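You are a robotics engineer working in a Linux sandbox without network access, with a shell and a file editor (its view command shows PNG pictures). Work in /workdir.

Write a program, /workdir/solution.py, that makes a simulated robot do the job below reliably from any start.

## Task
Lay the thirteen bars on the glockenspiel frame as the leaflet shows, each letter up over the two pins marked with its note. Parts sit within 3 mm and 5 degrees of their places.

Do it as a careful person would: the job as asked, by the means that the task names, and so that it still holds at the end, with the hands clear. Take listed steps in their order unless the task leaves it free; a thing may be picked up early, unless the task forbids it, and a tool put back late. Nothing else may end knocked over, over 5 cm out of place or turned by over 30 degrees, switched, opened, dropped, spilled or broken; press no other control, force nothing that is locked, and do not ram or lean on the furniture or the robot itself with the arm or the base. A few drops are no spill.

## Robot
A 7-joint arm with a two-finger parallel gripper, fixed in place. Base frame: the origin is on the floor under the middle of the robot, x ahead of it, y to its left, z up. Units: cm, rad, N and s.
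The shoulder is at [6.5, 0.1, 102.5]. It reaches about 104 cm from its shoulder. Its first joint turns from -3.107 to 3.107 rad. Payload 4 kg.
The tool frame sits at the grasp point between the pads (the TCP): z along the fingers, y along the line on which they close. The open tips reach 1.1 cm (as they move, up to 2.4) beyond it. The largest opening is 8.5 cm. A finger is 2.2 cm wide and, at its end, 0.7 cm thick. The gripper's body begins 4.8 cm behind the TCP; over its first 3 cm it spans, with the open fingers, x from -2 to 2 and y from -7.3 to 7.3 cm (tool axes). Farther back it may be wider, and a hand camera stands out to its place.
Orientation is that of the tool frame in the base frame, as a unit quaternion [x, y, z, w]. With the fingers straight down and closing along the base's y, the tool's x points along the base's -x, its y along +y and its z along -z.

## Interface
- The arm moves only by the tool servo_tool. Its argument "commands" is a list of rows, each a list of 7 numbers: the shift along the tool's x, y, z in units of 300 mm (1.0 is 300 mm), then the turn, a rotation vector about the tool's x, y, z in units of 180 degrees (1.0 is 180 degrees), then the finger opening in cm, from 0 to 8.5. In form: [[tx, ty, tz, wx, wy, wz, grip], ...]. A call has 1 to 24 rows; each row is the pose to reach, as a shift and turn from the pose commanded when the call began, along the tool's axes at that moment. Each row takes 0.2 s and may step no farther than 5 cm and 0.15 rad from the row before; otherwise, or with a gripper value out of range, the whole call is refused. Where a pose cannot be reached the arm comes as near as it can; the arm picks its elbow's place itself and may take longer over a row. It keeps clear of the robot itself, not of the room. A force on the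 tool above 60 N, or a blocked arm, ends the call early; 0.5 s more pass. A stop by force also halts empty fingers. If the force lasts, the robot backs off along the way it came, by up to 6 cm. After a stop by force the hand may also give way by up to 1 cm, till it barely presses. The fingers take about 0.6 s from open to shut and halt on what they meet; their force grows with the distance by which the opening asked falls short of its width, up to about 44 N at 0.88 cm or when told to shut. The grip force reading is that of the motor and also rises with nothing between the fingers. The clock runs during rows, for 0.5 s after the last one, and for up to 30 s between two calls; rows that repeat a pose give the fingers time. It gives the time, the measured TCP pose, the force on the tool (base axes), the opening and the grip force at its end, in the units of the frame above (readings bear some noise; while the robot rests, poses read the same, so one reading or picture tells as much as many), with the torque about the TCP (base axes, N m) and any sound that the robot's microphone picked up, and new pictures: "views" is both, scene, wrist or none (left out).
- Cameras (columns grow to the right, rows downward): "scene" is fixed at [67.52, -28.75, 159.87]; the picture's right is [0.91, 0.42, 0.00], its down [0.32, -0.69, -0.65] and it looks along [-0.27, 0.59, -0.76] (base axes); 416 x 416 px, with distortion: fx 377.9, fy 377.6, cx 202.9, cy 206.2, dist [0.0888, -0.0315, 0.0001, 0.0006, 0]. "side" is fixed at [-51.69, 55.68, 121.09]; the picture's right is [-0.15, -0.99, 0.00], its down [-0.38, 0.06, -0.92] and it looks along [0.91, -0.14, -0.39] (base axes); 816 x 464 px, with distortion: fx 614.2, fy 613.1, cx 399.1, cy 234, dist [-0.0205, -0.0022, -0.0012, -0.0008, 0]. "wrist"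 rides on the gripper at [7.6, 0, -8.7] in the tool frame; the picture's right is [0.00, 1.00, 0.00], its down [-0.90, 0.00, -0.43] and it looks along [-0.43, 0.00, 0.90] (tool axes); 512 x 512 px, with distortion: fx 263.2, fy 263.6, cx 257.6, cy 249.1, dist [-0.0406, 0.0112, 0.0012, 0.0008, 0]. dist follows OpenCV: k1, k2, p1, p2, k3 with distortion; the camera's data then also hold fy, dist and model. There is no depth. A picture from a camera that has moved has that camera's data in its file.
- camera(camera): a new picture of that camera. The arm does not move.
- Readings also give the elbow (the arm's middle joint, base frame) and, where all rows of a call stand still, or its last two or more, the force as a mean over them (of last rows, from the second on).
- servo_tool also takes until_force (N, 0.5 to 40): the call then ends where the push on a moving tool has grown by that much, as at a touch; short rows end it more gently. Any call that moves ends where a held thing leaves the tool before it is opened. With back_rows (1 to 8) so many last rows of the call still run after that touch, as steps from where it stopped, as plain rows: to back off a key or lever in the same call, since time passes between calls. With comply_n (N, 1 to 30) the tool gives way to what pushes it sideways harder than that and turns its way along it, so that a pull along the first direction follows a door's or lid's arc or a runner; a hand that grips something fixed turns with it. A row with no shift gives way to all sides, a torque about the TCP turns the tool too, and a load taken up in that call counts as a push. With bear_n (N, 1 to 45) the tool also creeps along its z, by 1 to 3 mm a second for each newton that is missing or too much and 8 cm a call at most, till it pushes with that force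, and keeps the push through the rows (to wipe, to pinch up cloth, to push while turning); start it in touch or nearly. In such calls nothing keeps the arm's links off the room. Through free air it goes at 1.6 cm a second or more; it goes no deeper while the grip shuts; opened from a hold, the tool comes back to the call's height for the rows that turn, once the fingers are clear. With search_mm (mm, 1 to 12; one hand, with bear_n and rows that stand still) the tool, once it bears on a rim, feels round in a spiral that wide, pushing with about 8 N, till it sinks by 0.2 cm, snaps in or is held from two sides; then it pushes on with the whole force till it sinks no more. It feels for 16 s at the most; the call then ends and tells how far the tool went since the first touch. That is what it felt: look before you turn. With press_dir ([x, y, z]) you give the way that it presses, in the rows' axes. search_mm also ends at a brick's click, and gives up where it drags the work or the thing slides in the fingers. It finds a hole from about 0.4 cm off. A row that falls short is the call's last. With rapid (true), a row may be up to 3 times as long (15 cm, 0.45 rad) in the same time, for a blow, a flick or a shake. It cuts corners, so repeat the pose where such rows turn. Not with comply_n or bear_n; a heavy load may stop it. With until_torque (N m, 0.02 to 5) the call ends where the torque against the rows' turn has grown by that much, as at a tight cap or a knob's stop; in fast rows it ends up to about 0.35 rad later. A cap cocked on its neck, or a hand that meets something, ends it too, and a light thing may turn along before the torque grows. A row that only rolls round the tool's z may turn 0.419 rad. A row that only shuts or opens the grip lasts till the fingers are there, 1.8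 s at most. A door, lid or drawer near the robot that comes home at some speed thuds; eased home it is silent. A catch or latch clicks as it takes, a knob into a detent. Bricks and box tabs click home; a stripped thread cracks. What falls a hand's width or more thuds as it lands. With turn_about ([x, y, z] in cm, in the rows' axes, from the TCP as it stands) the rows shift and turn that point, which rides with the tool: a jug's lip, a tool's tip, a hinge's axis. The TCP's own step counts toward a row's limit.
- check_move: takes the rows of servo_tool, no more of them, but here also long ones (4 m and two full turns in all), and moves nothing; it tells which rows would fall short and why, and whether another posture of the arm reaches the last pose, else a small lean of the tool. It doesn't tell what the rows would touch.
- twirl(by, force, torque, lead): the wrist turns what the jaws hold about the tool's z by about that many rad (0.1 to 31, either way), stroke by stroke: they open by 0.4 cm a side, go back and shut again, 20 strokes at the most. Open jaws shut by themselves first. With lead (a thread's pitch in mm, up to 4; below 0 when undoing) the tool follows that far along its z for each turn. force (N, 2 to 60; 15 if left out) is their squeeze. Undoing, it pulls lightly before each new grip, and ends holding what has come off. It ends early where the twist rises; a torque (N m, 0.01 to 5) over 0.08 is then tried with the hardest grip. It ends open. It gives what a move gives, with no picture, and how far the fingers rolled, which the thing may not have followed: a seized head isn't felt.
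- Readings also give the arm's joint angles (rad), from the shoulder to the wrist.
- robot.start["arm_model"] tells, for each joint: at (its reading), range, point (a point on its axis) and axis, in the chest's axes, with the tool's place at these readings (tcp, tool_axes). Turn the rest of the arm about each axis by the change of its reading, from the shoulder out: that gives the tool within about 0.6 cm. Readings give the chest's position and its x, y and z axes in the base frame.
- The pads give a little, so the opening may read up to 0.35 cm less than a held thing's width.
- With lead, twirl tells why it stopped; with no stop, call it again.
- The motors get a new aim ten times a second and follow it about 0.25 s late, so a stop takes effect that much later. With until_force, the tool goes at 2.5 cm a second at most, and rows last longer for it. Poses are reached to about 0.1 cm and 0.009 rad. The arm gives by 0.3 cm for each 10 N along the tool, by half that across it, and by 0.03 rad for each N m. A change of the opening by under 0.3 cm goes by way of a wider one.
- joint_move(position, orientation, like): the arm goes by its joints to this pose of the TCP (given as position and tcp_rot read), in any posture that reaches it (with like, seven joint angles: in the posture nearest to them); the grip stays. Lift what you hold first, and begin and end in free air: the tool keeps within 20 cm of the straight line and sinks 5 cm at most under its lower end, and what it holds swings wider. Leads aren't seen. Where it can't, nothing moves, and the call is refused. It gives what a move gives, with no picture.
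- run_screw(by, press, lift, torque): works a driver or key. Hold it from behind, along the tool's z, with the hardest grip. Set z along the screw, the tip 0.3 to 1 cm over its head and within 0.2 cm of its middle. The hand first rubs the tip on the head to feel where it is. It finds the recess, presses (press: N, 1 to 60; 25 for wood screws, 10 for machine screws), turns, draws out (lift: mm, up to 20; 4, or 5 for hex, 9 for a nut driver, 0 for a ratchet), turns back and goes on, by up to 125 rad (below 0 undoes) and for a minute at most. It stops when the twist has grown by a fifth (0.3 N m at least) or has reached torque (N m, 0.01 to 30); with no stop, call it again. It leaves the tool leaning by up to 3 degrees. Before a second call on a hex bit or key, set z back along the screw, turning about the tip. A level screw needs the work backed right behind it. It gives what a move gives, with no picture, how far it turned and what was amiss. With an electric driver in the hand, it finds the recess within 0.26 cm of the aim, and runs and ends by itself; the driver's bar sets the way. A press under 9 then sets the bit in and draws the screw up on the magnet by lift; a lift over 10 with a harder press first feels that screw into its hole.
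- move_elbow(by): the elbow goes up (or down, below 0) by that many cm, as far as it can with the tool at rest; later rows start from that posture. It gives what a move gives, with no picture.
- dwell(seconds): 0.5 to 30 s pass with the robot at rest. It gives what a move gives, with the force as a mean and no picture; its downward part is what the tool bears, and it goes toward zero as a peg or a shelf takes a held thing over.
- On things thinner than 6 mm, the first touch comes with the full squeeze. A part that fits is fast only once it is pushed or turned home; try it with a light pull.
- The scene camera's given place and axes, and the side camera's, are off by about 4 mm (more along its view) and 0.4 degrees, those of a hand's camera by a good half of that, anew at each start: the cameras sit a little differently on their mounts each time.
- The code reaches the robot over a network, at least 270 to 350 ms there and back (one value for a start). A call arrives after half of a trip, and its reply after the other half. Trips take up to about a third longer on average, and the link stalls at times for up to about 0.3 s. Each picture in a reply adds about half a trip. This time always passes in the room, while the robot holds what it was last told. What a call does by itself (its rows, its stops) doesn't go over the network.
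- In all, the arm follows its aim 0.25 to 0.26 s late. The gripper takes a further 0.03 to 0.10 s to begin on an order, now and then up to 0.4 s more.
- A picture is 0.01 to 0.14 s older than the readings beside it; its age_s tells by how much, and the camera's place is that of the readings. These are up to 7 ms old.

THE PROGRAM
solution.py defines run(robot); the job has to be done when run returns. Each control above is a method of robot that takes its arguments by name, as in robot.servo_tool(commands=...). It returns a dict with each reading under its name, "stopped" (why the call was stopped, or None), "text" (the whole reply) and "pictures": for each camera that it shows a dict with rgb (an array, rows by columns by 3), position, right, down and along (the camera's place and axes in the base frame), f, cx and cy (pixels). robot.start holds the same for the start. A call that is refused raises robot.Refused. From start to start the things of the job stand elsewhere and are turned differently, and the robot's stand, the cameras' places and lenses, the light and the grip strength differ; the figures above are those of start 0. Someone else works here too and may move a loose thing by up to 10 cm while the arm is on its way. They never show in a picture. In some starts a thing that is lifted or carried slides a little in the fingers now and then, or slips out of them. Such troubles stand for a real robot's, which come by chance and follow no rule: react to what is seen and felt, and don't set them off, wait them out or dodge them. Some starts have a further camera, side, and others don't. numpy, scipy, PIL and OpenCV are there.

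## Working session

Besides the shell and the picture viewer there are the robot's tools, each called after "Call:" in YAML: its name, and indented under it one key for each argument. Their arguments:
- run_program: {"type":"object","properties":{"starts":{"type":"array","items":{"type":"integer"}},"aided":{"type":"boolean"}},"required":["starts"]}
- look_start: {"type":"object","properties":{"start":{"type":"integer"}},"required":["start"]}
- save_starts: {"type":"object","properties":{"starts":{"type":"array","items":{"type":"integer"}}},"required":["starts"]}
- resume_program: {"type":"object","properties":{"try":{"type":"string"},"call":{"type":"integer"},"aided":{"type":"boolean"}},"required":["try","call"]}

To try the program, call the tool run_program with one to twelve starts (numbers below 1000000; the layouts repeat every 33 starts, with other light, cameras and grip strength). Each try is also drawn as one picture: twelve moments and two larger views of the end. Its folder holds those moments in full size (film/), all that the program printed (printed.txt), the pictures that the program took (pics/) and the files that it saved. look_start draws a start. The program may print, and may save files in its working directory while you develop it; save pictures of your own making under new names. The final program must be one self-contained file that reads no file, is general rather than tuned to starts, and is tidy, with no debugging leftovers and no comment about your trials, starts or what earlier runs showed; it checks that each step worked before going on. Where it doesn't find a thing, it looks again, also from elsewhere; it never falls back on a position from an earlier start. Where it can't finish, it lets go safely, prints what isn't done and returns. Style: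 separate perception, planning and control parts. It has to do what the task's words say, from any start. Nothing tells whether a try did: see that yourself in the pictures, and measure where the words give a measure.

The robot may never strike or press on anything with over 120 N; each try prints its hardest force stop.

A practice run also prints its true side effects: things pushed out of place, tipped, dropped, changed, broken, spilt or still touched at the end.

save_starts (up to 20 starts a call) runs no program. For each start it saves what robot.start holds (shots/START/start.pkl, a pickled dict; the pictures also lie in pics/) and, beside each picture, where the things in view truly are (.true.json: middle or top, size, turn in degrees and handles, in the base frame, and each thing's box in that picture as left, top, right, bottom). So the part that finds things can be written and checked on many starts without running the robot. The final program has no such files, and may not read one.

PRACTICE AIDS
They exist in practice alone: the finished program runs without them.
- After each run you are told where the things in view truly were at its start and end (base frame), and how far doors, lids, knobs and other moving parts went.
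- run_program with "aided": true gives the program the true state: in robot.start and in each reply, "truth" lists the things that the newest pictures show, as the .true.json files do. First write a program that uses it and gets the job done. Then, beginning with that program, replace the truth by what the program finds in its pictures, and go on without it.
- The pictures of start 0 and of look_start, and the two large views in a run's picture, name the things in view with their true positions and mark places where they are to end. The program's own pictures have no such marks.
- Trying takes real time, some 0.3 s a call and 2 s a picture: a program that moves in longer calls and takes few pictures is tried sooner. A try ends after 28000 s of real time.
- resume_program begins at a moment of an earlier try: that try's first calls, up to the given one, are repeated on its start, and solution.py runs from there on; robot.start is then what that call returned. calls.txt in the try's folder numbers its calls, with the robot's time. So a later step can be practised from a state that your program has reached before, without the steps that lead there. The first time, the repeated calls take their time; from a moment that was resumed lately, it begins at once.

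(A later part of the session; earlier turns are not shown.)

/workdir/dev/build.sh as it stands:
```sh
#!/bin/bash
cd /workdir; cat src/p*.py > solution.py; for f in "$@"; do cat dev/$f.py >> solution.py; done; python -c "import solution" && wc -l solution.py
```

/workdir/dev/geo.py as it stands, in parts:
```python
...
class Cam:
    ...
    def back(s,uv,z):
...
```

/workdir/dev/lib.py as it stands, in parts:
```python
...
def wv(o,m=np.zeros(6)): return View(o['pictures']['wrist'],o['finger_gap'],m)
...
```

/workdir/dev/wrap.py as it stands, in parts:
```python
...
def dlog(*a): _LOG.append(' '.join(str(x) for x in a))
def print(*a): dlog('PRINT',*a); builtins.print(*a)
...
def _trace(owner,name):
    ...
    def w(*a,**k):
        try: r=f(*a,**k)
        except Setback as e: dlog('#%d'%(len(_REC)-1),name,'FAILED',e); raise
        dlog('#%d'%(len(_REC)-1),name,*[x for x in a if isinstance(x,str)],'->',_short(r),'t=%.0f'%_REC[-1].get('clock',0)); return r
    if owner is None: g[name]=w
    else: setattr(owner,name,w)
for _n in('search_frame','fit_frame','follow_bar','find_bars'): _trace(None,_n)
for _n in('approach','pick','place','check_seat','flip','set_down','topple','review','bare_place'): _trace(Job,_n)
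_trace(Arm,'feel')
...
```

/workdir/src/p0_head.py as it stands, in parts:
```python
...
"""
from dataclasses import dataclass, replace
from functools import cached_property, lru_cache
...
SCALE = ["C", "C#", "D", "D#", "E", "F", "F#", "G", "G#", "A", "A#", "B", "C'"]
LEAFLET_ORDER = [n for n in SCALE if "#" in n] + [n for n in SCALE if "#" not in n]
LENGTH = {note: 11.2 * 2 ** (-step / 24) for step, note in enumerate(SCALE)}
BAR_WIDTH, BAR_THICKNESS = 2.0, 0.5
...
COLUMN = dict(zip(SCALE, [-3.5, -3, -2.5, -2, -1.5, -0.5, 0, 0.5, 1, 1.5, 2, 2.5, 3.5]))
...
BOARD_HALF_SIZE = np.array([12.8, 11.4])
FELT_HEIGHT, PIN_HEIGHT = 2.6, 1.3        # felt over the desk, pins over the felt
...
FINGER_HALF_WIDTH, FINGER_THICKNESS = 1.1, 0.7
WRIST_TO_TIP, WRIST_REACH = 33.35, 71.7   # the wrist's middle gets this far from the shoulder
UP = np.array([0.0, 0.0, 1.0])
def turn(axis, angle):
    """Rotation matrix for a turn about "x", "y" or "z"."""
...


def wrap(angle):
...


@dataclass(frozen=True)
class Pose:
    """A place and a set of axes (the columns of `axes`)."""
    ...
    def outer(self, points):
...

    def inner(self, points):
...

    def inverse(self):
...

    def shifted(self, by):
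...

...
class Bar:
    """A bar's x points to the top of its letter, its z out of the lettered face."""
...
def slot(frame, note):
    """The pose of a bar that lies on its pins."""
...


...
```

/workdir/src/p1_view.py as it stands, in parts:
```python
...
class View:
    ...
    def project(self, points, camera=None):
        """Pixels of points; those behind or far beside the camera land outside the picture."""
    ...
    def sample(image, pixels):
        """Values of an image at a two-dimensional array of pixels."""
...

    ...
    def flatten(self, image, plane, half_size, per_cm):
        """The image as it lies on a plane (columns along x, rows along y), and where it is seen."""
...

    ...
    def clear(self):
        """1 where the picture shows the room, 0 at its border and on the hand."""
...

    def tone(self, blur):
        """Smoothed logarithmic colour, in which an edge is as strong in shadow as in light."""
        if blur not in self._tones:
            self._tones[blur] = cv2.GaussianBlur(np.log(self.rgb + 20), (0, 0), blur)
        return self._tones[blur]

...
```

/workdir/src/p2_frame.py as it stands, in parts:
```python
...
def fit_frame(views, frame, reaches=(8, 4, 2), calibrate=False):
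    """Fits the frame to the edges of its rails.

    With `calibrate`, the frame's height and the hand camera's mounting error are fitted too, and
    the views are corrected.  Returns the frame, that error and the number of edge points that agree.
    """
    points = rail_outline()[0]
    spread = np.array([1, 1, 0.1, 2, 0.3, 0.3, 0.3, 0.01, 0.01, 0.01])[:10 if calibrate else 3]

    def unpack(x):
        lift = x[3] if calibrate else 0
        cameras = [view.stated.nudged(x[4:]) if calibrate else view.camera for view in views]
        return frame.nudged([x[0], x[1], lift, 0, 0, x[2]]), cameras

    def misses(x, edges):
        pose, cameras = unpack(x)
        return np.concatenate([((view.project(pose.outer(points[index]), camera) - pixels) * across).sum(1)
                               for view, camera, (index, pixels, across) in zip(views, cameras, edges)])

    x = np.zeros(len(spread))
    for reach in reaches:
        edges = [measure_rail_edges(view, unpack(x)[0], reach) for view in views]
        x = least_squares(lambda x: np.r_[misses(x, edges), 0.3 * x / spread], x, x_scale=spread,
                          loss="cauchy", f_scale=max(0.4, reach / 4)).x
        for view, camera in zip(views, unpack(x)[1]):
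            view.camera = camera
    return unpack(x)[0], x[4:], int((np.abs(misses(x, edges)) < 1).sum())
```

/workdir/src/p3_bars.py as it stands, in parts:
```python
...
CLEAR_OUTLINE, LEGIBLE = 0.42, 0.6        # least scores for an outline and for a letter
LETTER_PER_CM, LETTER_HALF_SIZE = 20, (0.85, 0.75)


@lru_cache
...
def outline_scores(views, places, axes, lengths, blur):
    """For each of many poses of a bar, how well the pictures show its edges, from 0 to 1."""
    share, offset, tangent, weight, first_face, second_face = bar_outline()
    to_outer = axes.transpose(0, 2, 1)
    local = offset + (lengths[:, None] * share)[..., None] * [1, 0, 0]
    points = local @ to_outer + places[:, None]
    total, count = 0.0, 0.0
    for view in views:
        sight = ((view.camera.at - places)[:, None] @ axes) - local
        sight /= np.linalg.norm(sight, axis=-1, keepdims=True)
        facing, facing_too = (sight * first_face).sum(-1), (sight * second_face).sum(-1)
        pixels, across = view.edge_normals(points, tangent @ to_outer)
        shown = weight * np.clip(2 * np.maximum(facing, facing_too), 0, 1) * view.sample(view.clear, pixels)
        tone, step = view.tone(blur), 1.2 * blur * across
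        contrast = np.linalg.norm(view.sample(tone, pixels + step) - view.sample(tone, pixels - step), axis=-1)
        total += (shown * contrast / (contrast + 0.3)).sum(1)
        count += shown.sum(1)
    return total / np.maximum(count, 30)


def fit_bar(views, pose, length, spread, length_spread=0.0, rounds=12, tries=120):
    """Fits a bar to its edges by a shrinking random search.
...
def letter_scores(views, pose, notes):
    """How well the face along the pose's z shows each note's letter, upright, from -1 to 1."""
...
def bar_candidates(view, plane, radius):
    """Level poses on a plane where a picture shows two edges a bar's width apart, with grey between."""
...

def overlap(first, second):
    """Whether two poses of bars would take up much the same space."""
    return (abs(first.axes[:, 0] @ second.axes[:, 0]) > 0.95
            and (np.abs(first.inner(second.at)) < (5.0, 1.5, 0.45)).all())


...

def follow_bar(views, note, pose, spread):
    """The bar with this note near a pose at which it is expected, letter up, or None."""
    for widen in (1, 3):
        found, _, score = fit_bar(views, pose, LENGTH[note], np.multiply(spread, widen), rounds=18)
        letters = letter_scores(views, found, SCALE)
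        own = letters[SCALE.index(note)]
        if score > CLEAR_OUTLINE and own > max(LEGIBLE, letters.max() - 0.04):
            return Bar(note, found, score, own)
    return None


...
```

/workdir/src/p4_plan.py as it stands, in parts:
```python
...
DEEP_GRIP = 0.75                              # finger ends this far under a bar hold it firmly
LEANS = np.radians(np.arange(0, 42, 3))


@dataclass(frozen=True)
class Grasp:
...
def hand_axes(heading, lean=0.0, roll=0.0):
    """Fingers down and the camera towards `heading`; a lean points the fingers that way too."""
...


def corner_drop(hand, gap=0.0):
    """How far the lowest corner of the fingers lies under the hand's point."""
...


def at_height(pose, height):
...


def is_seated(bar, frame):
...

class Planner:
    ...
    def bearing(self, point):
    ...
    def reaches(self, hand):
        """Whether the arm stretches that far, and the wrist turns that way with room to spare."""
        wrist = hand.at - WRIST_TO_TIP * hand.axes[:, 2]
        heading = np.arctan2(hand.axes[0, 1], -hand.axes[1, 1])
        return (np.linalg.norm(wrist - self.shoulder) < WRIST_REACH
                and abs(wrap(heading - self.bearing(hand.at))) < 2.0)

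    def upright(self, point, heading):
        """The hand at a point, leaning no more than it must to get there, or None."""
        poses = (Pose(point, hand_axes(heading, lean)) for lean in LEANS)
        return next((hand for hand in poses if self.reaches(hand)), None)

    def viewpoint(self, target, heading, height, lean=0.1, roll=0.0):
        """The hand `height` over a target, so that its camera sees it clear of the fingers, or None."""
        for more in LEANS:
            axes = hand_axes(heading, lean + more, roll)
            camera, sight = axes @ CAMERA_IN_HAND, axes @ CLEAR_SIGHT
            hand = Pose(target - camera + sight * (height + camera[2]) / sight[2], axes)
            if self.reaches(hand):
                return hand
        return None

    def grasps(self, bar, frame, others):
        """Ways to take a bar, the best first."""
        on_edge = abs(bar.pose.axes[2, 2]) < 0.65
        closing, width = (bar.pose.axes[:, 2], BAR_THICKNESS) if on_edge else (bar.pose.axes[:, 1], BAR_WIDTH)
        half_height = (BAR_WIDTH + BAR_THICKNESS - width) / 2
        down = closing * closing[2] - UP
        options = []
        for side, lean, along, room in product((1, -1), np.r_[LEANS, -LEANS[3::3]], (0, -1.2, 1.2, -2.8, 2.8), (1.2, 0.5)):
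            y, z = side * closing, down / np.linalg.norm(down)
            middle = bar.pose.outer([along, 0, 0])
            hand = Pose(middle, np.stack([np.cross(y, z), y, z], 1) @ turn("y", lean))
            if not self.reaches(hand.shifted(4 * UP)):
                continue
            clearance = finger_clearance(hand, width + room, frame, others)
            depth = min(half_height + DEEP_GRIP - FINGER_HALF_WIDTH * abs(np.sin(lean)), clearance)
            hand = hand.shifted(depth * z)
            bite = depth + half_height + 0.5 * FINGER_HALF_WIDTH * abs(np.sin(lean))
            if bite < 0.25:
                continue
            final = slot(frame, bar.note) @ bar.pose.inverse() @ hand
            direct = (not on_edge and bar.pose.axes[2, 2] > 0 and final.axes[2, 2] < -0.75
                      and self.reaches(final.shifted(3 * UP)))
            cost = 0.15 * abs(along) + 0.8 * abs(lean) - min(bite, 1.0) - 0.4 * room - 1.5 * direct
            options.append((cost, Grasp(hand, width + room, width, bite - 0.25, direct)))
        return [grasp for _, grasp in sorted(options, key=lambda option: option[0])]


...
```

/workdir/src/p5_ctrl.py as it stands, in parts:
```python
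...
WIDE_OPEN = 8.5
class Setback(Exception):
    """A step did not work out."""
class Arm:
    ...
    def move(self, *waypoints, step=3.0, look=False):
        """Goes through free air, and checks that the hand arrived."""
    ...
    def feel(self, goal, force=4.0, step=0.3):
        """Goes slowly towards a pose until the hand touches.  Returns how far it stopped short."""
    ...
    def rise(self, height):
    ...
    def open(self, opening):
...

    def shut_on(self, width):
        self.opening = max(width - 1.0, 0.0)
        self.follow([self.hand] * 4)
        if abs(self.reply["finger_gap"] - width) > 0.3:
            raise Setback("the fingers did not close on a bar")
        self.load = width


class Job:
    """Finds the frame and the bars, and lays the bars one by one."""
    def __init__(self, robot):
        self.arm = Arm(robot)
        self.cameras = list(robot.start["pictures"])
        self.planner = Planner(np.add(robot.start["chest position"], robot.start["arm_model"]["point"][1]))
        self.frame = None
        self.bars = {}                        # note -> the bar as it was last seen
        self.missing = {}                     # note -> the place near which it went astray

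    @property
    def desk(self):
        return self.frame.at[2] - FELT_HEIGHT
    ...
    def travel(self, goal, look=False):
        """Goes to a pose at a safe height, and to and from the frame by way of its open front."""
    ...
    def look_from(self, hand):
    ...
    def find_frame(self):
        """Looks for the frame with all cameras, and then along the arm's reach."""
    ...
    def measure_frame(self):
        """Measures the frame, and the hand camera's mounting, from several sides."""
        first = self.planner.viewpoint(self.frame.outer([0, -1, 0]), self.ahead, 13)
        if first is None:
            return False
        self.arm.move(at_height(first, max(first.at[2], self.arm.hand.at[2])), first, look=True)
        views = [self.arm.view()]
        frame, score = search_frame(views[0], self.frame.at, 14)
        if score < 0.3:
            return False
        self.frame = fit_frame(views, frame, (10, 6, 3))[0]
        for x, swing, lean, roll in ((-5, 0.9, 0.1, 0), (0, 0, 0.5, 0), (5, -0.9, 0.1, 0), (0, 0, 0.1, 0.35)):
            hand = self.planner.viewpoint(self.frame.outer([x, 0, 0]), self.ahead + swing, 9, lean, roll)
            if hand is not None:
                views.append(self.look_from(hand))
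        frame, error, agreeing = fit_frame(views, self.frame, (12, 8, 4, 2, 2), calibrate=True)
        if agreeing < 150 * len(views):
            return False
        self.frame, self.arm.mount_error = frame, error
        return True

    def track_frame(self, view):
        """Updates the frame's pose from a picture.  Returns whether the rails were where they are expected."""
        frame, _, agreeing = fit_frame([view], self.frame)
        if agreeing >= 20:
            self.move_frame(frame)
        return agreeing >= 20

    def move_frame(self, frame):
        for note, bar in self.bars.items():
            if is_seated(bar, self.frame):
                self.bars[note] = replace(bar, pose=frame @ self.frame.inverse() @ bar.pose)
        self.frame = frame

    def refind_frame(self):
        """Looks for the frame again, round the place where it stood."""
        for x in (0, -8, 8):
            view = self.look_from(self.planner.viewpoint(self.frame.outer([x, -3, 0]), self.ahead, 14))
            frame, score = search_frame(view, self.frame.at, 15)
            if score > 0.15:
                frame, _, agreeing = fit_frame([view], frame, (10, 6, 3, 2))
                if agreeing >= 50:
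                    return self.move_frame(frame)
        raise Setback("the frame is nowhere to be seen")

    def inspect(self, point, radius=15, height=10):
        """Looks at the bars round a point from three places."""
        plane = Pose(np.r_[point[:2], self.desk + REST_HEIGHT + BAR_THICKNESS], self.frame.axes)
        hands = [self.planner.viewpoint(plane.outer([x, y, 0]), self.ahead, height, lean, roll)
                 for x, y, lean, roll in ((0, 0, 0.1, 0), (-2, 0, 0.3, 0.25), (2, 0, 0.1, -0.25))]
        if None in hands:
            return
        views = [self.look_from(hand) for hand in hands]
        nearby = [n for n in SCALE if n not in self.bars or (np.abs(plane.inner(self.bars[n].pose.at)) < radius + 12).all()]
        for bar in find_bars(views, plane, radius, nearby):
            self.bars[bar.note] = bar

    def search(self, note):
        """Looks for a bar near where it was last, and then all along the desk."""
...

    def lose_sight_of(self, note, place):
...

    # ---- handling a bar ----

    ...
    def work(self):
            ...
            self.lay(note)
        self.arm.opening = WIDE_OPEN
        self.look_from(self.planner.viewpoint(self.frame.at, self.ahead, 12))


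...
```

View /workdir/dev/a.png

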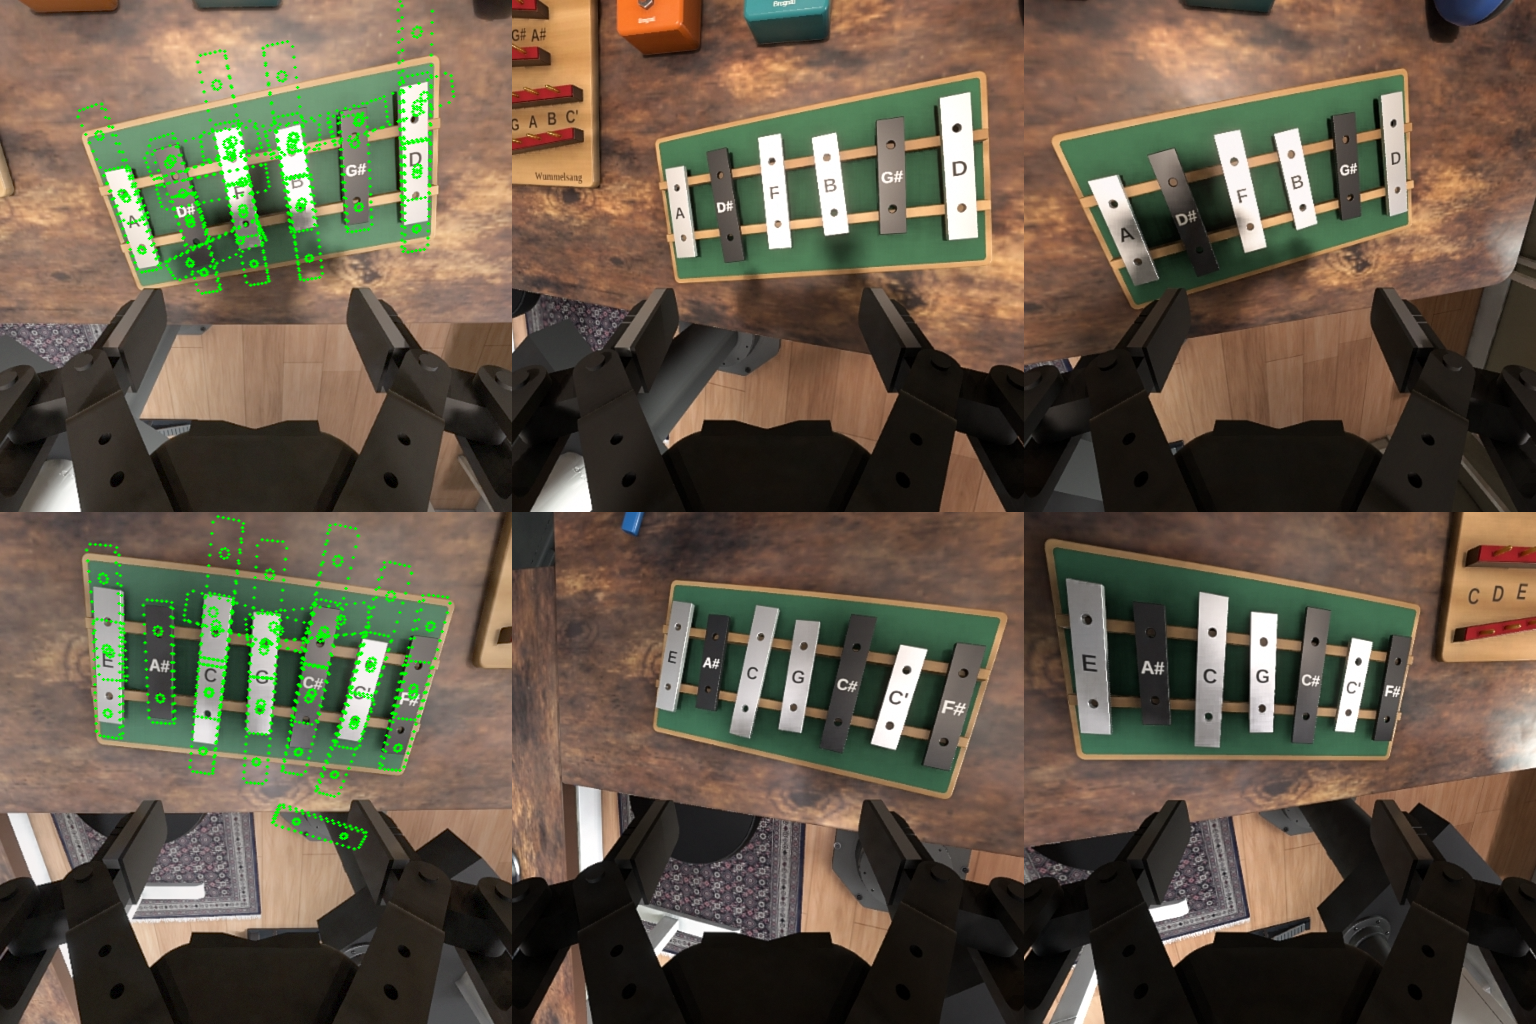

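```bash
cd /workdir; python - <<'E'
s=open('src/p3_bars.py').read()
# greyness enters the score
s=s.replace('''    """For each of many poses of a bar, how well the pictures show its edges, from 0 to 1."""''','''    """For each of many poses of a bar, how well the pictures show edges round a grey face, from 0 to 1."""''')
s=s.replace('''    total, count = 0.0, 0.0
    for view in views:
        sight =''','''    face = (FACE_POINTS * np.c_[lengths, np.ones((len(lengths), 2))][:, None]) @ to_outer + places[:, None]
    edges, edges_seen, grey, face_seen = 0.0, 0.0, 1.0, 1.0
    for view in views:
        sight =''')
s=s.replace('''        total += (shown * contrast / (contrast + 0.3)).sum(1)
        count += shown.sum(1)
    return total / np.maximum(count, 30)''','''        edges += (shown * contrast / (contrast + 0.3)).sum(1)
        edges_seen += shown.sum(1)
        pixels = view.project(face)
        shown = view.sample(view.clear, pixels)
        grey += (shown * view.sample(view.greyness, pixels)).sum(1)
        face_seen += shown.sum(1)
    return edges / np.maximum(edges_seen, 30) * (0.25 + 0.75 * grey / face_seen)''')
s=s.replace('''LETTER_PER_CM, LETTER_HALF_SIZE = 20, (0.85, 0.75)
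''','''LETTER_PER_CM, LETTER_HALF_SIZE = 20, (0.85, 0.75)
FACE_POINTS = np.array([(x, y, 0) for x in np.linspace(-0.44, 0.44, 9) for y in (-0.6, 0.6)])   # x: share of length
''',1)
a=s.index('def overlap'); b=s.index('def follow_bar')
s=s[:a]+'''def clash(first, second):
    """Whether two bars, each given by pose and length, would run through each other."""
    core = first[0].outer(FACE_POINTS * [first[1], 1, 1])
    inside = (np.abs(second[0].inner(core)) < (second[1] / 2, BAR_WIDTH / 2, 0.3)).all(1)
    return inside.sum() >= 2


def fit_unknown_bar(views, seed):
    """The pose, length and outline score of a bar near a seed, however it lies."""
    sight = views[0].camera.at - seed.at
    starts = [seed.shifted(sight / sight[2] * rise) for rise in (-1.3, 0, 1.3)]
    fits = [fit_bar(views, start, 9.6, (1.2, 0.3, 0.6, 0.3, 0.12, 0.05), 1.0, rounds=9) for start in starts]
    pose, length, _ = max(fits, key=lambda fit: fit[2])
    return fit_bar(views, pose, length, (0.5, 0.15, 0.25, 0.2, 0.06, 0.02), 0.7, rounds=15)


def name_bars(views, fits, unplaced):
    """Gives fitted bars their notes, each at most once, by their lengths and letters.

    A bar that shows no letter can only be one of the `unplaced` notes, and is taken to lie face down.
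    """
    turns = [np.eye(3), turn("z", np.pi), turn("x", np.pi), turn("y", np.pi)]
    options, costs = [], np.zeros((len(fits), len(SCALE)))
    for row, (pose, length, score) in enumerate(fits):
        poses = sorted((Pose(pose.at, pose.axes @ t) for t in turns), key=lambda p: p.axes[2, 2])
        letters = np.array([letter_scores(views, p, SCALE) for p in poses])
        legible = letters.max() > LEGIBLE
        options.append([Bar(note, poses[column.argmax() if legible else 0], score, column.max())
                        for note, column in zip(SCALE, letters.T)])
        doubt = 5 * (letters.max() - letters.max(0)) if legible else np.where(np.isin(SCALE, unplaced), 0.7, 9)
        costs[row] = ((length - np.array([LENGTH[n] for n in SCALE])) / 0.7) ** 2 + doubt - 2.5 * score
    costs = np.minimum(costs, 0)
    return [options[row][col] for row, col in zip(*linear_sum_assignment(costs)) if costs[row, col] < 0]


def find_bars(views, plane, radius, known):
    """The bars that lie near a plane, from pictures taken at several places."""
    expected = [bar for bar in known.values() if (np.abs(plane.inner(bar.pose.at)) < radius + 5).all()]
    confirmed = [bar for bar in (follow_bar(views, b.note, b.pose, (0.15, 0.1, 0.1, 0.03, 0.02, 0.02), retry=False)
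                                 for b in expected) if bar]
    fits = [(bar.pose, LENGTH[bar.note], bar.outline_score) for bar in confirmed]
    for seed in bar_candidates(views[0], plane, radius):
        pixel = views[0].project(seed.at)
        if not any(abs(seed.axes[:, 0] @ pose.axes[:, 0]) > 0.98 and score > 0.55 and np.linalg.norm(
                views[0].project(pose.outer(np.outer(np.linspace(-8, 8, 50), (1, 0, 0)))) - pixel, axis=1).min() < 6
                   for pose, _, score in fits):
            fits.append(fit_unknown_bar(views, seed))
    kept = []
    for fit in sorted(fits, key=lambda fit: -fit[2]):
        if fit[2] > CLEAR_OUTLINE and not any(clash(fit, other) for other in kept):
            kept.append(fit)
    return name_bars(views, kept, [note for note in SCALE if note not in known or known[note] in expected])


'''+s[b:]
s=s.replace('def follow_bar(views, note, pose, spread):','def follow_bar(views, note, pose, spread, retry=True):').replace('for widen in (1, 3):','for widen in (1, 3) if retry else (1,):')
s+='''
def find_bare_desk(views, plane, half_size, ignore):
    """The middle of a patch, near the plane's origin, where two pictures agree on bare desk."""
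    per_cm, reach = 3, np.array([22, 12])
    patches, seen = zip(*(view.flatten(view.tone(1.0), plane, reach, per_cm) for view in views))
    first, second = (p.mean(2) - cv2.GaussianBlur(p.mean(2), (0, 0), per_cm) for p in patches)
    both, one, two = (cv2.blur(p, (3 * per_cm,) * 2) for p in (first * second, first ** 2, second ** 2))
    agreement = np.clip(both / np.sqrt(one * two + 1e-7), 0, 0.6) / 0.6 * seen[0] * seen[1]
    grid = np.dstack([*(np.indices(first.shape)[::-1] / per_cm - reach[:, None, None]), 0 * first])
    agreement[(np.abs(ignore.pose.inner(plane.outer(grid))) < (LENGTH[ignore.note] / 2 + 2, 3, 3)).all(-1)] = 0.9
    bare = cv2.blur(agreement, tuple(2 * per_cm * np.array(half_size) + 1), borderType=cv2.BORDER_CONSTANT)
    best = np.unravel_index((bare - 0.01 * np.linalg.norm(grid, axis=-1)).argmax(), bare.shape)
    return plane.outer(grid[best]), bare[best]

'''
open('src/p3_bars.py','w').write(s)

s=open('src/p0_head.py').read()
s=s.replace('''WRIST_TO_TIP, WRIST_REACH = 33.35, 71.7   # the wrist's middle gets this far from the shoulder''','''WRIST_TO_TIP = 33.35
WRIST_REACH = (27.0, 71.7)                # how near to the shoulder the wrist gets, and how far''')
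s=s.replace('@dataclass(frozen=True)','@dataclass(frozen=True, eq=False)')
open('src/p0_head.py','w').write(s)

s=open('src/p1_view.py').read()
s=s.replace('''    def tone(self, blur):''','''    def without(self, bars):
        """The same view, with the parts that bars cover no longer clear."""
        view = copy(self)
        view.clear = self.clear.copy()
        for bar in bars:
            half = np.array([LENGTH[bar.note], BAR_WIDTH, BAR_THICKNESS]) / 2 + 0.05
            corners = self.project(bar.pose.outer(half * list(product((-1, 1), repeat=3))))
            if corners.min() > -1e3:
                cv2.fillConvexPoly(view.clear, cv2.convexHull(np.int32(np.round(corners))), 0)
        return view

    def tone(self, blur):''')
open('src/p1_view.py','w').write(s)
s=open('src/p0_head.py').read()
s=s.replace('from dataclasses','from copy import copy\nfrom dataclasses')
open('src/p0_head.py','w').write(s)

s=open('src/p2_frame.py').read()
s=s.replace('''    the views are corrected.  Returns the frame, that error and the number of edge points that agree.''','''    the views are corrected.  Returns the frame, that error, and the share of the visible edge
    points that agree with the fit.''')
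s=s.replace('''    return unpack(x)[0], x[4:], int((np.abs(misses(x, edges)) < 1).sum())''','''    pose = unpack(x)[0]
    visible = sum((view.sample(cv2.erode(view.clear, np.ones((7, 7))), view.project(pose.outer(points))[None]) > 0.99).sum()
                  for view in views)
    return pose, x[4:], (np.abs(misses(x, edges)) < 1).sum() / max(visible, 30)''')
open('src/p2_frame.py','w').write(s)

s=open('src/p4_plan.py').read()
s=s.replace('''np.linalg.norm(wrist - self.shoulder) < WRIST_REACH
''','''WRIST_REACH[0] < np.linalg.norm(wrist - self.shoulder) < WRIST_REACH[1]
''')
a=s.index('    def upright'); b=s.index('    def viewpoint'); s=s[:a]+s[b:]
s=s.replace('''        for more in LEANS:
            axes''','''        for more in sorted(np.r_[LEANS, -LEANS], key=abs):
            axes''')
s=s.replace('''    def grasps(self, bar, frame, others):
        """Ways to take a bar, the best first."""''','''    def grasp(self, bar, frame, others, failed):
        """The best way to take a bar, unlike the grasps that have `failed`, or None."""''')
s=s.replace('''            options.append((cost,''','''            cost += 0.6 * sum(np.linalg.norm((hand.at - old.hand.at)[:2]) < 0.7 for old in failed)
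            options.append((cost,''')
s=s.replace('''        return [grasp for _, grasp in sorted(options, key=lambda option: option[0])]
''','''        return min(options, key=lambda option: option[0])[1] if options else None

    def set_down(self, bar, held, place):
        """The hand that lays a held bar on the desk along the x of `place`, or None.

        A bar that stands on its edge is left leaning away from the frame, so that it falls flat.
        """
        if abs(bar.pose.axes[2, 2]) < ON_EDGE:
            poses = [place.shifted(UP) @ Pose(np.zeros(3), turn("x", 0.6) @ turn("z", swing) @ turn("x", roll))
                     for swing in (0, np.pi) for roll in (-np.pi / 2, np.pi / 2)]
        else:
            poses = [place.shifted(UP * BAR_THICKNESS / 2) @ Pose(np.zeros(3), turn("z", swing) @ turn("x", roll))
                     for swing in (0, np.pi) for roll in (0, np.pi)]
        hands = [pose @ held.inverse() for pose in sorted(poses, key=lambda pose: -pose.axes[2, 2])]
        return next((hand for hand in hands if hand.axes[2, 2] < -0.6 and self.reaches(hand)), None)

    def flip_heading(self, bar):
        """The way along a bar in which the hand can turn it over, or None."""
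        ways = [np.arctan2(*(sign * bar.pose.axes[1::-1, 0])) for sign in (1, -1)]
        ways.sort(key=lambda way: -wrap(way - self.bearing(bar.pose.at)))
        return next((way for way in ways if all(self.reaches(Pose(bar.pose.at + 4 * UP, hand_axes(way, lean)))
                                                for lean in FLIP_LEANS)), None)


def on_corner(point, heading, lean):
    """The hand with the finger corners that are farthest from its camera at a point."""
    axes = hand_axes(heading, lean)
    return Pose(point + FINGER_HALF_WIDTH * axes[:, 0], axes)


def flip_arc(start, heading, half_length, desk):
    """Hand poses that tip over a bar which stands on its end, held by the finger corners at `start`."""
    first, last = np.radians([103, 165])
    poses = []
    for share in np.linspace(0.25, 1, 4):
        angle = first + share * (last - first)
        away = 1.3 * half_length * (np.cos(first) - np.cos(angle))
        sink = (start[2] - desk) * (np.sin(angle) / np.sin(first) - 1)
        poses.append(on_corner(start + turn("z", heading) @ [away, 0, sink], heading, FLIP_LEANS[1] * (1 - 0.7 * share)))
    return poses
''')
s=s.replace("abs(bar.pose.axes[2, 2]) < 0.65","abs(bar.pose.axes[2, 2]) < ON_EDGE")
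s=s.replace('''LEANS = np.radians(np.arange(0, 42, 3))
''','''LEANS = np.radians(np.arange(0, 42, 3))
FLIP_LEANS = np.radians([55, -48])            # of the hand, before and after it turns a bar over
ON_EDGE = 0.65                                # a bar whose face points less upward or downward than this
''')
s=s.replace('@dataclass(frozen=True)','@dataclass(frozen=True, eq=False)')
open('src/p4_plan.py','w').write(s)

s=open('src/p5_ctrl.py').read()
s=s.replace('''        frame, error, agreeing = fit_frame(views, self.frame, (12, 8, 4, 2, 2), calibrate=True)
        if agreeing < 150 * len(views):''','''        frame, error, agreement = fit_frame(views, self.frame, (12, 8, 4, 2, 2), calibrate=True)
        if agreement < 0.7:''')
a=s.index('    def track_frame'); b=s.index('    def move_frame')
s=s[:a]+'''    def track_frame(self, view, *more_bars):
        """Updates the frame's pose from a picture.  Returns whether it stands where it is expected."""
        frame, _, agreement = fit_frame([view.without([*self.bars.values(), *more_bars])], self.frame)
        if agreement < 0.55 or np.linalg.norm(frame.at - self.frame.at) > 0.6:
            return False
        self.move_frame(frame)
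        return True

'''+s[b:]
s=s.replace('''                frame, _, agreeing = fit_frame([view], frame, (10, 6, 3, 2))
                if agreeing >= 50:''','''                seated = [Bar(n, slot(frame, n)) for n, bar in self.bars.items() if is_seated(bar, self.frame)]
                frame, _, agreement = fit_frame([view.without(seated)], frame, (10, 6, 3, 2))
                if agreement > 0.55:''')
a=s.index('        nearby = [n for'); b=s.index('    def search(')
s=s[:a]+'''        for bar in find_bars(views, plane, radius, self.bars):
            self.bars[bar.note] = bar

'''+s[b:]
a=s.index('    # ---- handling a bar')
s=s[:a]+'''    def bare_place(self, bar):
        """A place on the desk, in front of the frame if that is free, with room to turn a bar."""
        plane = self.frame @ Pose(np.array([0, -BOARD_HALF_SIZE[1] - 5, -FELT_HEIGHT]), np.eye(3))
        self.arm.opening = WIDE_OPEN
        views = [self.look_from(self.planner.viewpoint(plane.outer([x, -2, 0]), self.ahead, 13)) for x in (-3, 3)]
        place, bareness = find_bare_desk(views, plane, (10, 4), bar)
        if bareness < 0.5:
            raise Setback("there is no bare place on the desk")
        return Pose(place, plane.axes)

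    # ---- handling a bar ----

    def plan_grasp(self, note):
        others = [bar for bar in self.bars.values() if bar.note != note]
        grasp = self.planner.grasp(self.bars[note], self.frame, others, self.failed)
        if grasp is None:
            raise Setback("the fingers find no room round the bar")
        return grasp

    def look_closely(self, note, hand):
        """Looks at a bar from just over it.  Returns how it has moved since it was last seen."""
        bar, spread = self.bars[note], (0.3, 0.2, 0.04, 0.01, 0.01, 0.03)
        view = self.look_from(at_height(hand, max(bar.pose.at[2] + 4, self.desk + 5)))
        if bar.letter_score > LEGIBLE and bar.pose.axes[2, 2] > 0.9:
            seen = follow_bar([view], note, bar.pose, spread)
        else:
            pose, _, score = fit_bar([view], bar.pose, LENGTH[note], spread)
            seen = replace(bar, pose=pose) if score > 0.8 * CLEAR_OUTLINE else None
        if seen is None or np.linalg.norm(seen.pose.at - bar.pose.at) > 1.0:
            raise Setback("the bar is not where it was")
        self.bars[note] = seen
        return seen.pose @ bar.pose.inverse()

    def pick(self, note, grasp):
        """Takes a bar and lifts it.  Returns the bar's pose in the hand."""
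        self.arm.opening = BAR_WIDTH + 1.2
        hand = self.look_closely(note, grasp.hand) @ grasp.hand
        self.arm.opening = grasp.opening
        self.arm.move(hand.shifted(2.2 * UP), step=1.5)
        self.failed.append(grasp)
        if self.arm.feel(hand) > grasp.spare + 0.1:
            raise Setback("the fingers met something beside the bar")
        self.arm.shut_on(grasp.width)
        self.failed.pop()
        self.taken_at = self.arm.hand
        held = self.arm.hand.inverse() @ self.bars.pop(note).pose
        self.arm.rise(self.carry_height)
        return held

    def place(self, note, held):
        """Carries a bar to its pins, lowers it over them and lets go."""
        hover = (PIN_HEIGHT + 1.2) * UP
        for _ in range(5):
            view = self.look_from(slot(self.frame, note).shifted(hover) @ held.inverse())
            seen = follow_bar([view], note, self.arm.hand @ held, (0.2, 0.08, 0.2, 0.005, 0.04, 0.008))
            if seen is None:
                raise Setback("the bar does not sit in the fingers as it should")
            held = self.arm.hand.inverse() @ seen.pose
            if not self.track_frame(view, seen):
                self.refind_frame()
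                continue
            seat = slot(self.frame, note) @ held.inverse()
            if np.linalg.norm((seat.at - self.arm.hand.at)[:2]) > 1.0:
                continue
            for _ in range(3):
                self.arm.move(seat.shifted((PIN_HEIGHT + 0.4) * UP), step=1.0)
                if np.linalg.norm((seat.at - self.arm.hand.at)[:2]) < 0.08:
                    break
            lowest = self.frame.at[2] + 0.05 + corner_drop(seat)
            self.arm.feel(at_height(seat, max(seat.at[2] + 0.1, lowest)), step=0.25)
            if self.arm.hand.at[2] - seat.at[2] < PIN_HEIGHT - 0.3:
                self.arm.open(BAR_WIDTH + 0.4)
                self.arm.rise(self.frame.at[2] + 3)
                return
            self.arm.move(seat.shifted(hover), step=1.0)
        raise Setback("the bar does not go over its pins")

    def check_seats(self, notes, hand):
        """Looks whether bars lie on their pins; those that do not will be searched for."""
        view = self.look_from(hand)
        if not self.track_frame(view, *(Bar(note, slot(self.frame, note)) for note in notes)):
            self.refind_frame()
            view = self.arm.view()
        for note in notes:
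            bar = follow_bar([view], note, slot(self.frame, note), (0.15, 0.1, 0.2, 0.02, 0.04, 0.02))
            if bar is not None and is_seated(bar, self.frame):
                self.bars[note] = bar
            else:
                self.lose_sight_of(note, slot(self.frame, note).at)

    def set_down(self, hand):
        """Lowers the held bar to a pose, or until it touches, and lets go."""
        self.travel(hand and hand.shifted(2.5 * UP))
        opening = self.arm.load + 1.2
        self.arm.feel(at_height(hand, max(hand.at[2], self.desk + 0.05 + corner_drop(hand, opening))))
        self.arm.open(opening)
        self.arm.rise(self.carry_height)

    def flip(self, note):
        """Turns over a bar that lies face down on bare desk: up on its end, and down on its back."""
        heading, half = self.planner.flip_heading(self.bars[note]), LENGTH[note] / 2
        if heading is None:
            raise Setback("the hand cannot turn the bar over there")
        self.arm.opening = BAR_WIDTH + 1.2
        self.look_closely(note, Pose(self.bars[note].pose.at, hand_axes(heading)))
        middle = np.r_[self.bars[note].pose.at[:2], self.desk]
        self.arm.move(on_corner(middle + 4 * UP, heading, FLIP_LEANS[0]), on_corner(middle + UP, heading, FLIP_LEANS[0]))
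        if self.arm.feel(on_corner(middle + 0.05 * UP, heading, FLIP_LEANS[0])) > 0.3:
            raise Setback("the fingers met something beside the bar")
        self.arm.shut_on(BAR_WIDTH, squeeze=0.7)
        self.taken_at = None
        self.lose_sight_of(note, middle + turn("z", heading) @ [half, 0, 0])
        self.arm.move(*(on_corner(middle + (half + 1.3) * UP, heading, lean) for lean in (FLIP_LEANS[0], 0, FLIP_LEANS[1])),
                      step=2.0)
        self.arm.feel(on_corner(middle + (half - 1.5) * UP, heading, FLIP_LEANS[1]), force=2.5, step=0.4)
        corner = self.arm.hand.outer([-FINGER_HALF_WIDTH, 0, 0])
        self.arm.move(*flip_arc(corner, heading, half, self.desk), step=0.7)
        self.arm.open(BAR_WIDTH + 1.5)
        self.arm.rise(self.carry_height)

    def rearrange(self, note, grasp):
        """Brings a bar that lies awkwardly a step nearer to lying letter up, the right way round."""
        bar, place = self.bars[note], self.bare_place(self.bars[note])
        local = place.inverse() @ bar.pose
        if local.axes[2, 2] < -0.98 and abs(local.axes[0, 0]) > 0.96 and (np.abs(local.at) < (6, 2.5, 0.6)).all():
            return self.flip(note)
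        hand = self.planner.set_down(bar, self.pick(note, grasp), place)
        self.set_down(hand)
        self.lose_sight_of(note, place.at)

    def back_off(self, note):
        """After a setback: puts back what the hand holds, and gets the fingers clear."""
        if self.arm.load:
            self.set_down(self.taken_at or at_height(self.arm.hand, self.desk))
        elif self.arm.hand.at[2] < self.carry_height - 2:
            self.arm.open(max(self.arm.reply["finger_gap"] + 0.4, self.arm.opening))
        self.arm.rise(self.carry_height)
        self.lose_sight_of(note, self.bars[note].pose.at if note in self.bars else self.arm.hand.at)

    def lay(self, note):
        self.failed = []
        for _ in range(12):
            try:
                if note not in self.bars:
                    self.search(note)
                if is_seated(self.bars[note], self.frame):
                    return
                grasp = self.plan_grasp(note)
                if grasp.direct:
                    self.place(note, self.pick(note, grasp))
                    self.check_seats([note], self.planner.viewpoint(slot(self.frame, note).at, self.ahead, 4.5))
                else:
                    self.rearrange(note, grasp)
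            except Setback as setback:
                print(f"{note}: {setback}")
                self.back_off(note)

    def unfinished(self):
        return [note for note in LEAFLET_ORDER if note not in self.bars or not is_seated(self.bars[note], self.frame)]

    def review(self):
        """Looks over the laid bars once more, each half of the frame from above."""
        self.arm.opening = WIDE_OPEN
        laid = [note for note in SCALE if note not in self.unfinished()]
        for side in (-1, 1):
            self.check_seats([note for note in laid if np.copysign(1, COLUMN[note]) == side],
                             self.planner.viewpoint(self.frame.outer([5 * side, -1, 0]), self.ahead, 11))

    def work(self):
        for rest in self.find_frame():
            if len(self.bars) < len(SCALE) and self.frame.inner(rest)[1] < 5:
                self.inspect(rest)
        for _ in range(3):
            for note in self.unfinished():
                self.lay(note)
            self.review()
            if not self.unfinished():
                return


def run(robot):
    job = Job(robot)
    job.work()
    print("Not done:", job.unfinished()) if job.unfinished() else print("All thirteen bars lie on their pins.")
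'''
s=s.replace('''    def shut_on(self, width):
        self.opening = max(width - 1.0, 0.0)''','''    def shut_on(self, width, squeeze=1.0):
        self.opening = max(width - squeeze, 0.0)''')
s=s.replace('''went astray
''','''went astray
        self.failed = []                      # grasps that did not get hold of the bar in work
        self.taken_at = None                  # the hand's pose where it took the bar that it holds
''')
s=s.replace('''        hands = [self.planner.viewpoint(plane.outer([x, y, 0]), self.ahead, height, lean, roll)''','''        self.arm.opening = WIDE_OPEN
        hands = [self.planner.viewpoint(plane.outer([x, y, 0]), self.ahead, height, lean, roll)''')
open('src/p5_ctrl.py','w').write(s)
s=open('dev/wrap.py').read()
s=s.replace("'approach','pick','place','check_seat','flip','set_down','topple','review','bare_place'","'plan_grasp','pick','place','flip','set_down','bare_place'").replace("'follow_bar','find_bars')","'follow_bar','find_bars','find_bare_desk')")
s=s.replace("        dlog('#%d'%(len(_REC)-1),name,*[x","        if name=='follow_bar' and k.get('retry') is False: return r\n        dlog('#%d'%(len(_REC)-1),name,*[x")
open('dev/wrap.py','w').write(s)
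E
dev/build.sh wrap; cat > dev/t9.py <<'E'
exec(open('/workdir/dev/lib.py').read())
L=pickle.load(open('runs/011_start5/log.pkl','rb'))
for k in (6,9):
    o=L[k]; V=[wv(x,o['mount']) for x in L[k:k+3]]; fr=Pose(*o['frame'])
    v=V[0]; d=v.camera.axes@np.array([0,-0.32,1]); c=v.camera.at+d*(78.1-v.camera.at[2])/d[2]; t0=time.time()
    nb=name_bars
    def name_bars(v,f,u): print([(round(x[1],2),round(x[2],2)) for x in f]); return nb(v,f,u)
    print([(b.note,round(b.outline_score,2)) for b in find_bars(V,Pose(c,fr.axes),15,{})],time.time()-t0); name_bars=nb
E
python dev/t9.py | sed 's/np.float[0-9]*//g'
```

```text
1194 solution.py
[((9.64), (0.77)), ((10.6), (0.76)), ((8.12), (0.76)), ((8.63), (0.76)), ((8.81), (0.58)), ((10.16), (0.54))]
[('F', (0.77)), ('D', (0.76)), ('B', (0.76)), ('A', (0.76)), ('G#', (0.58)), ('D#', (0.54))] 11.326707124710083
[((9.12), (0.82)), ((7.89), (0.81)), ((11.2), (0.8)), ((9.99), (0.74)), ((10.72), (0.64)), ((9.38), (0.64)), ((8.33), (0.51))]
[('G', (0.82)), ("C'", (0.81)), ('C', (0.8)), ('E', (0.74)), ('C#', (0.64)), ('F#', (0.64)), ('A#', (0.51))] 9.911583185195923
```

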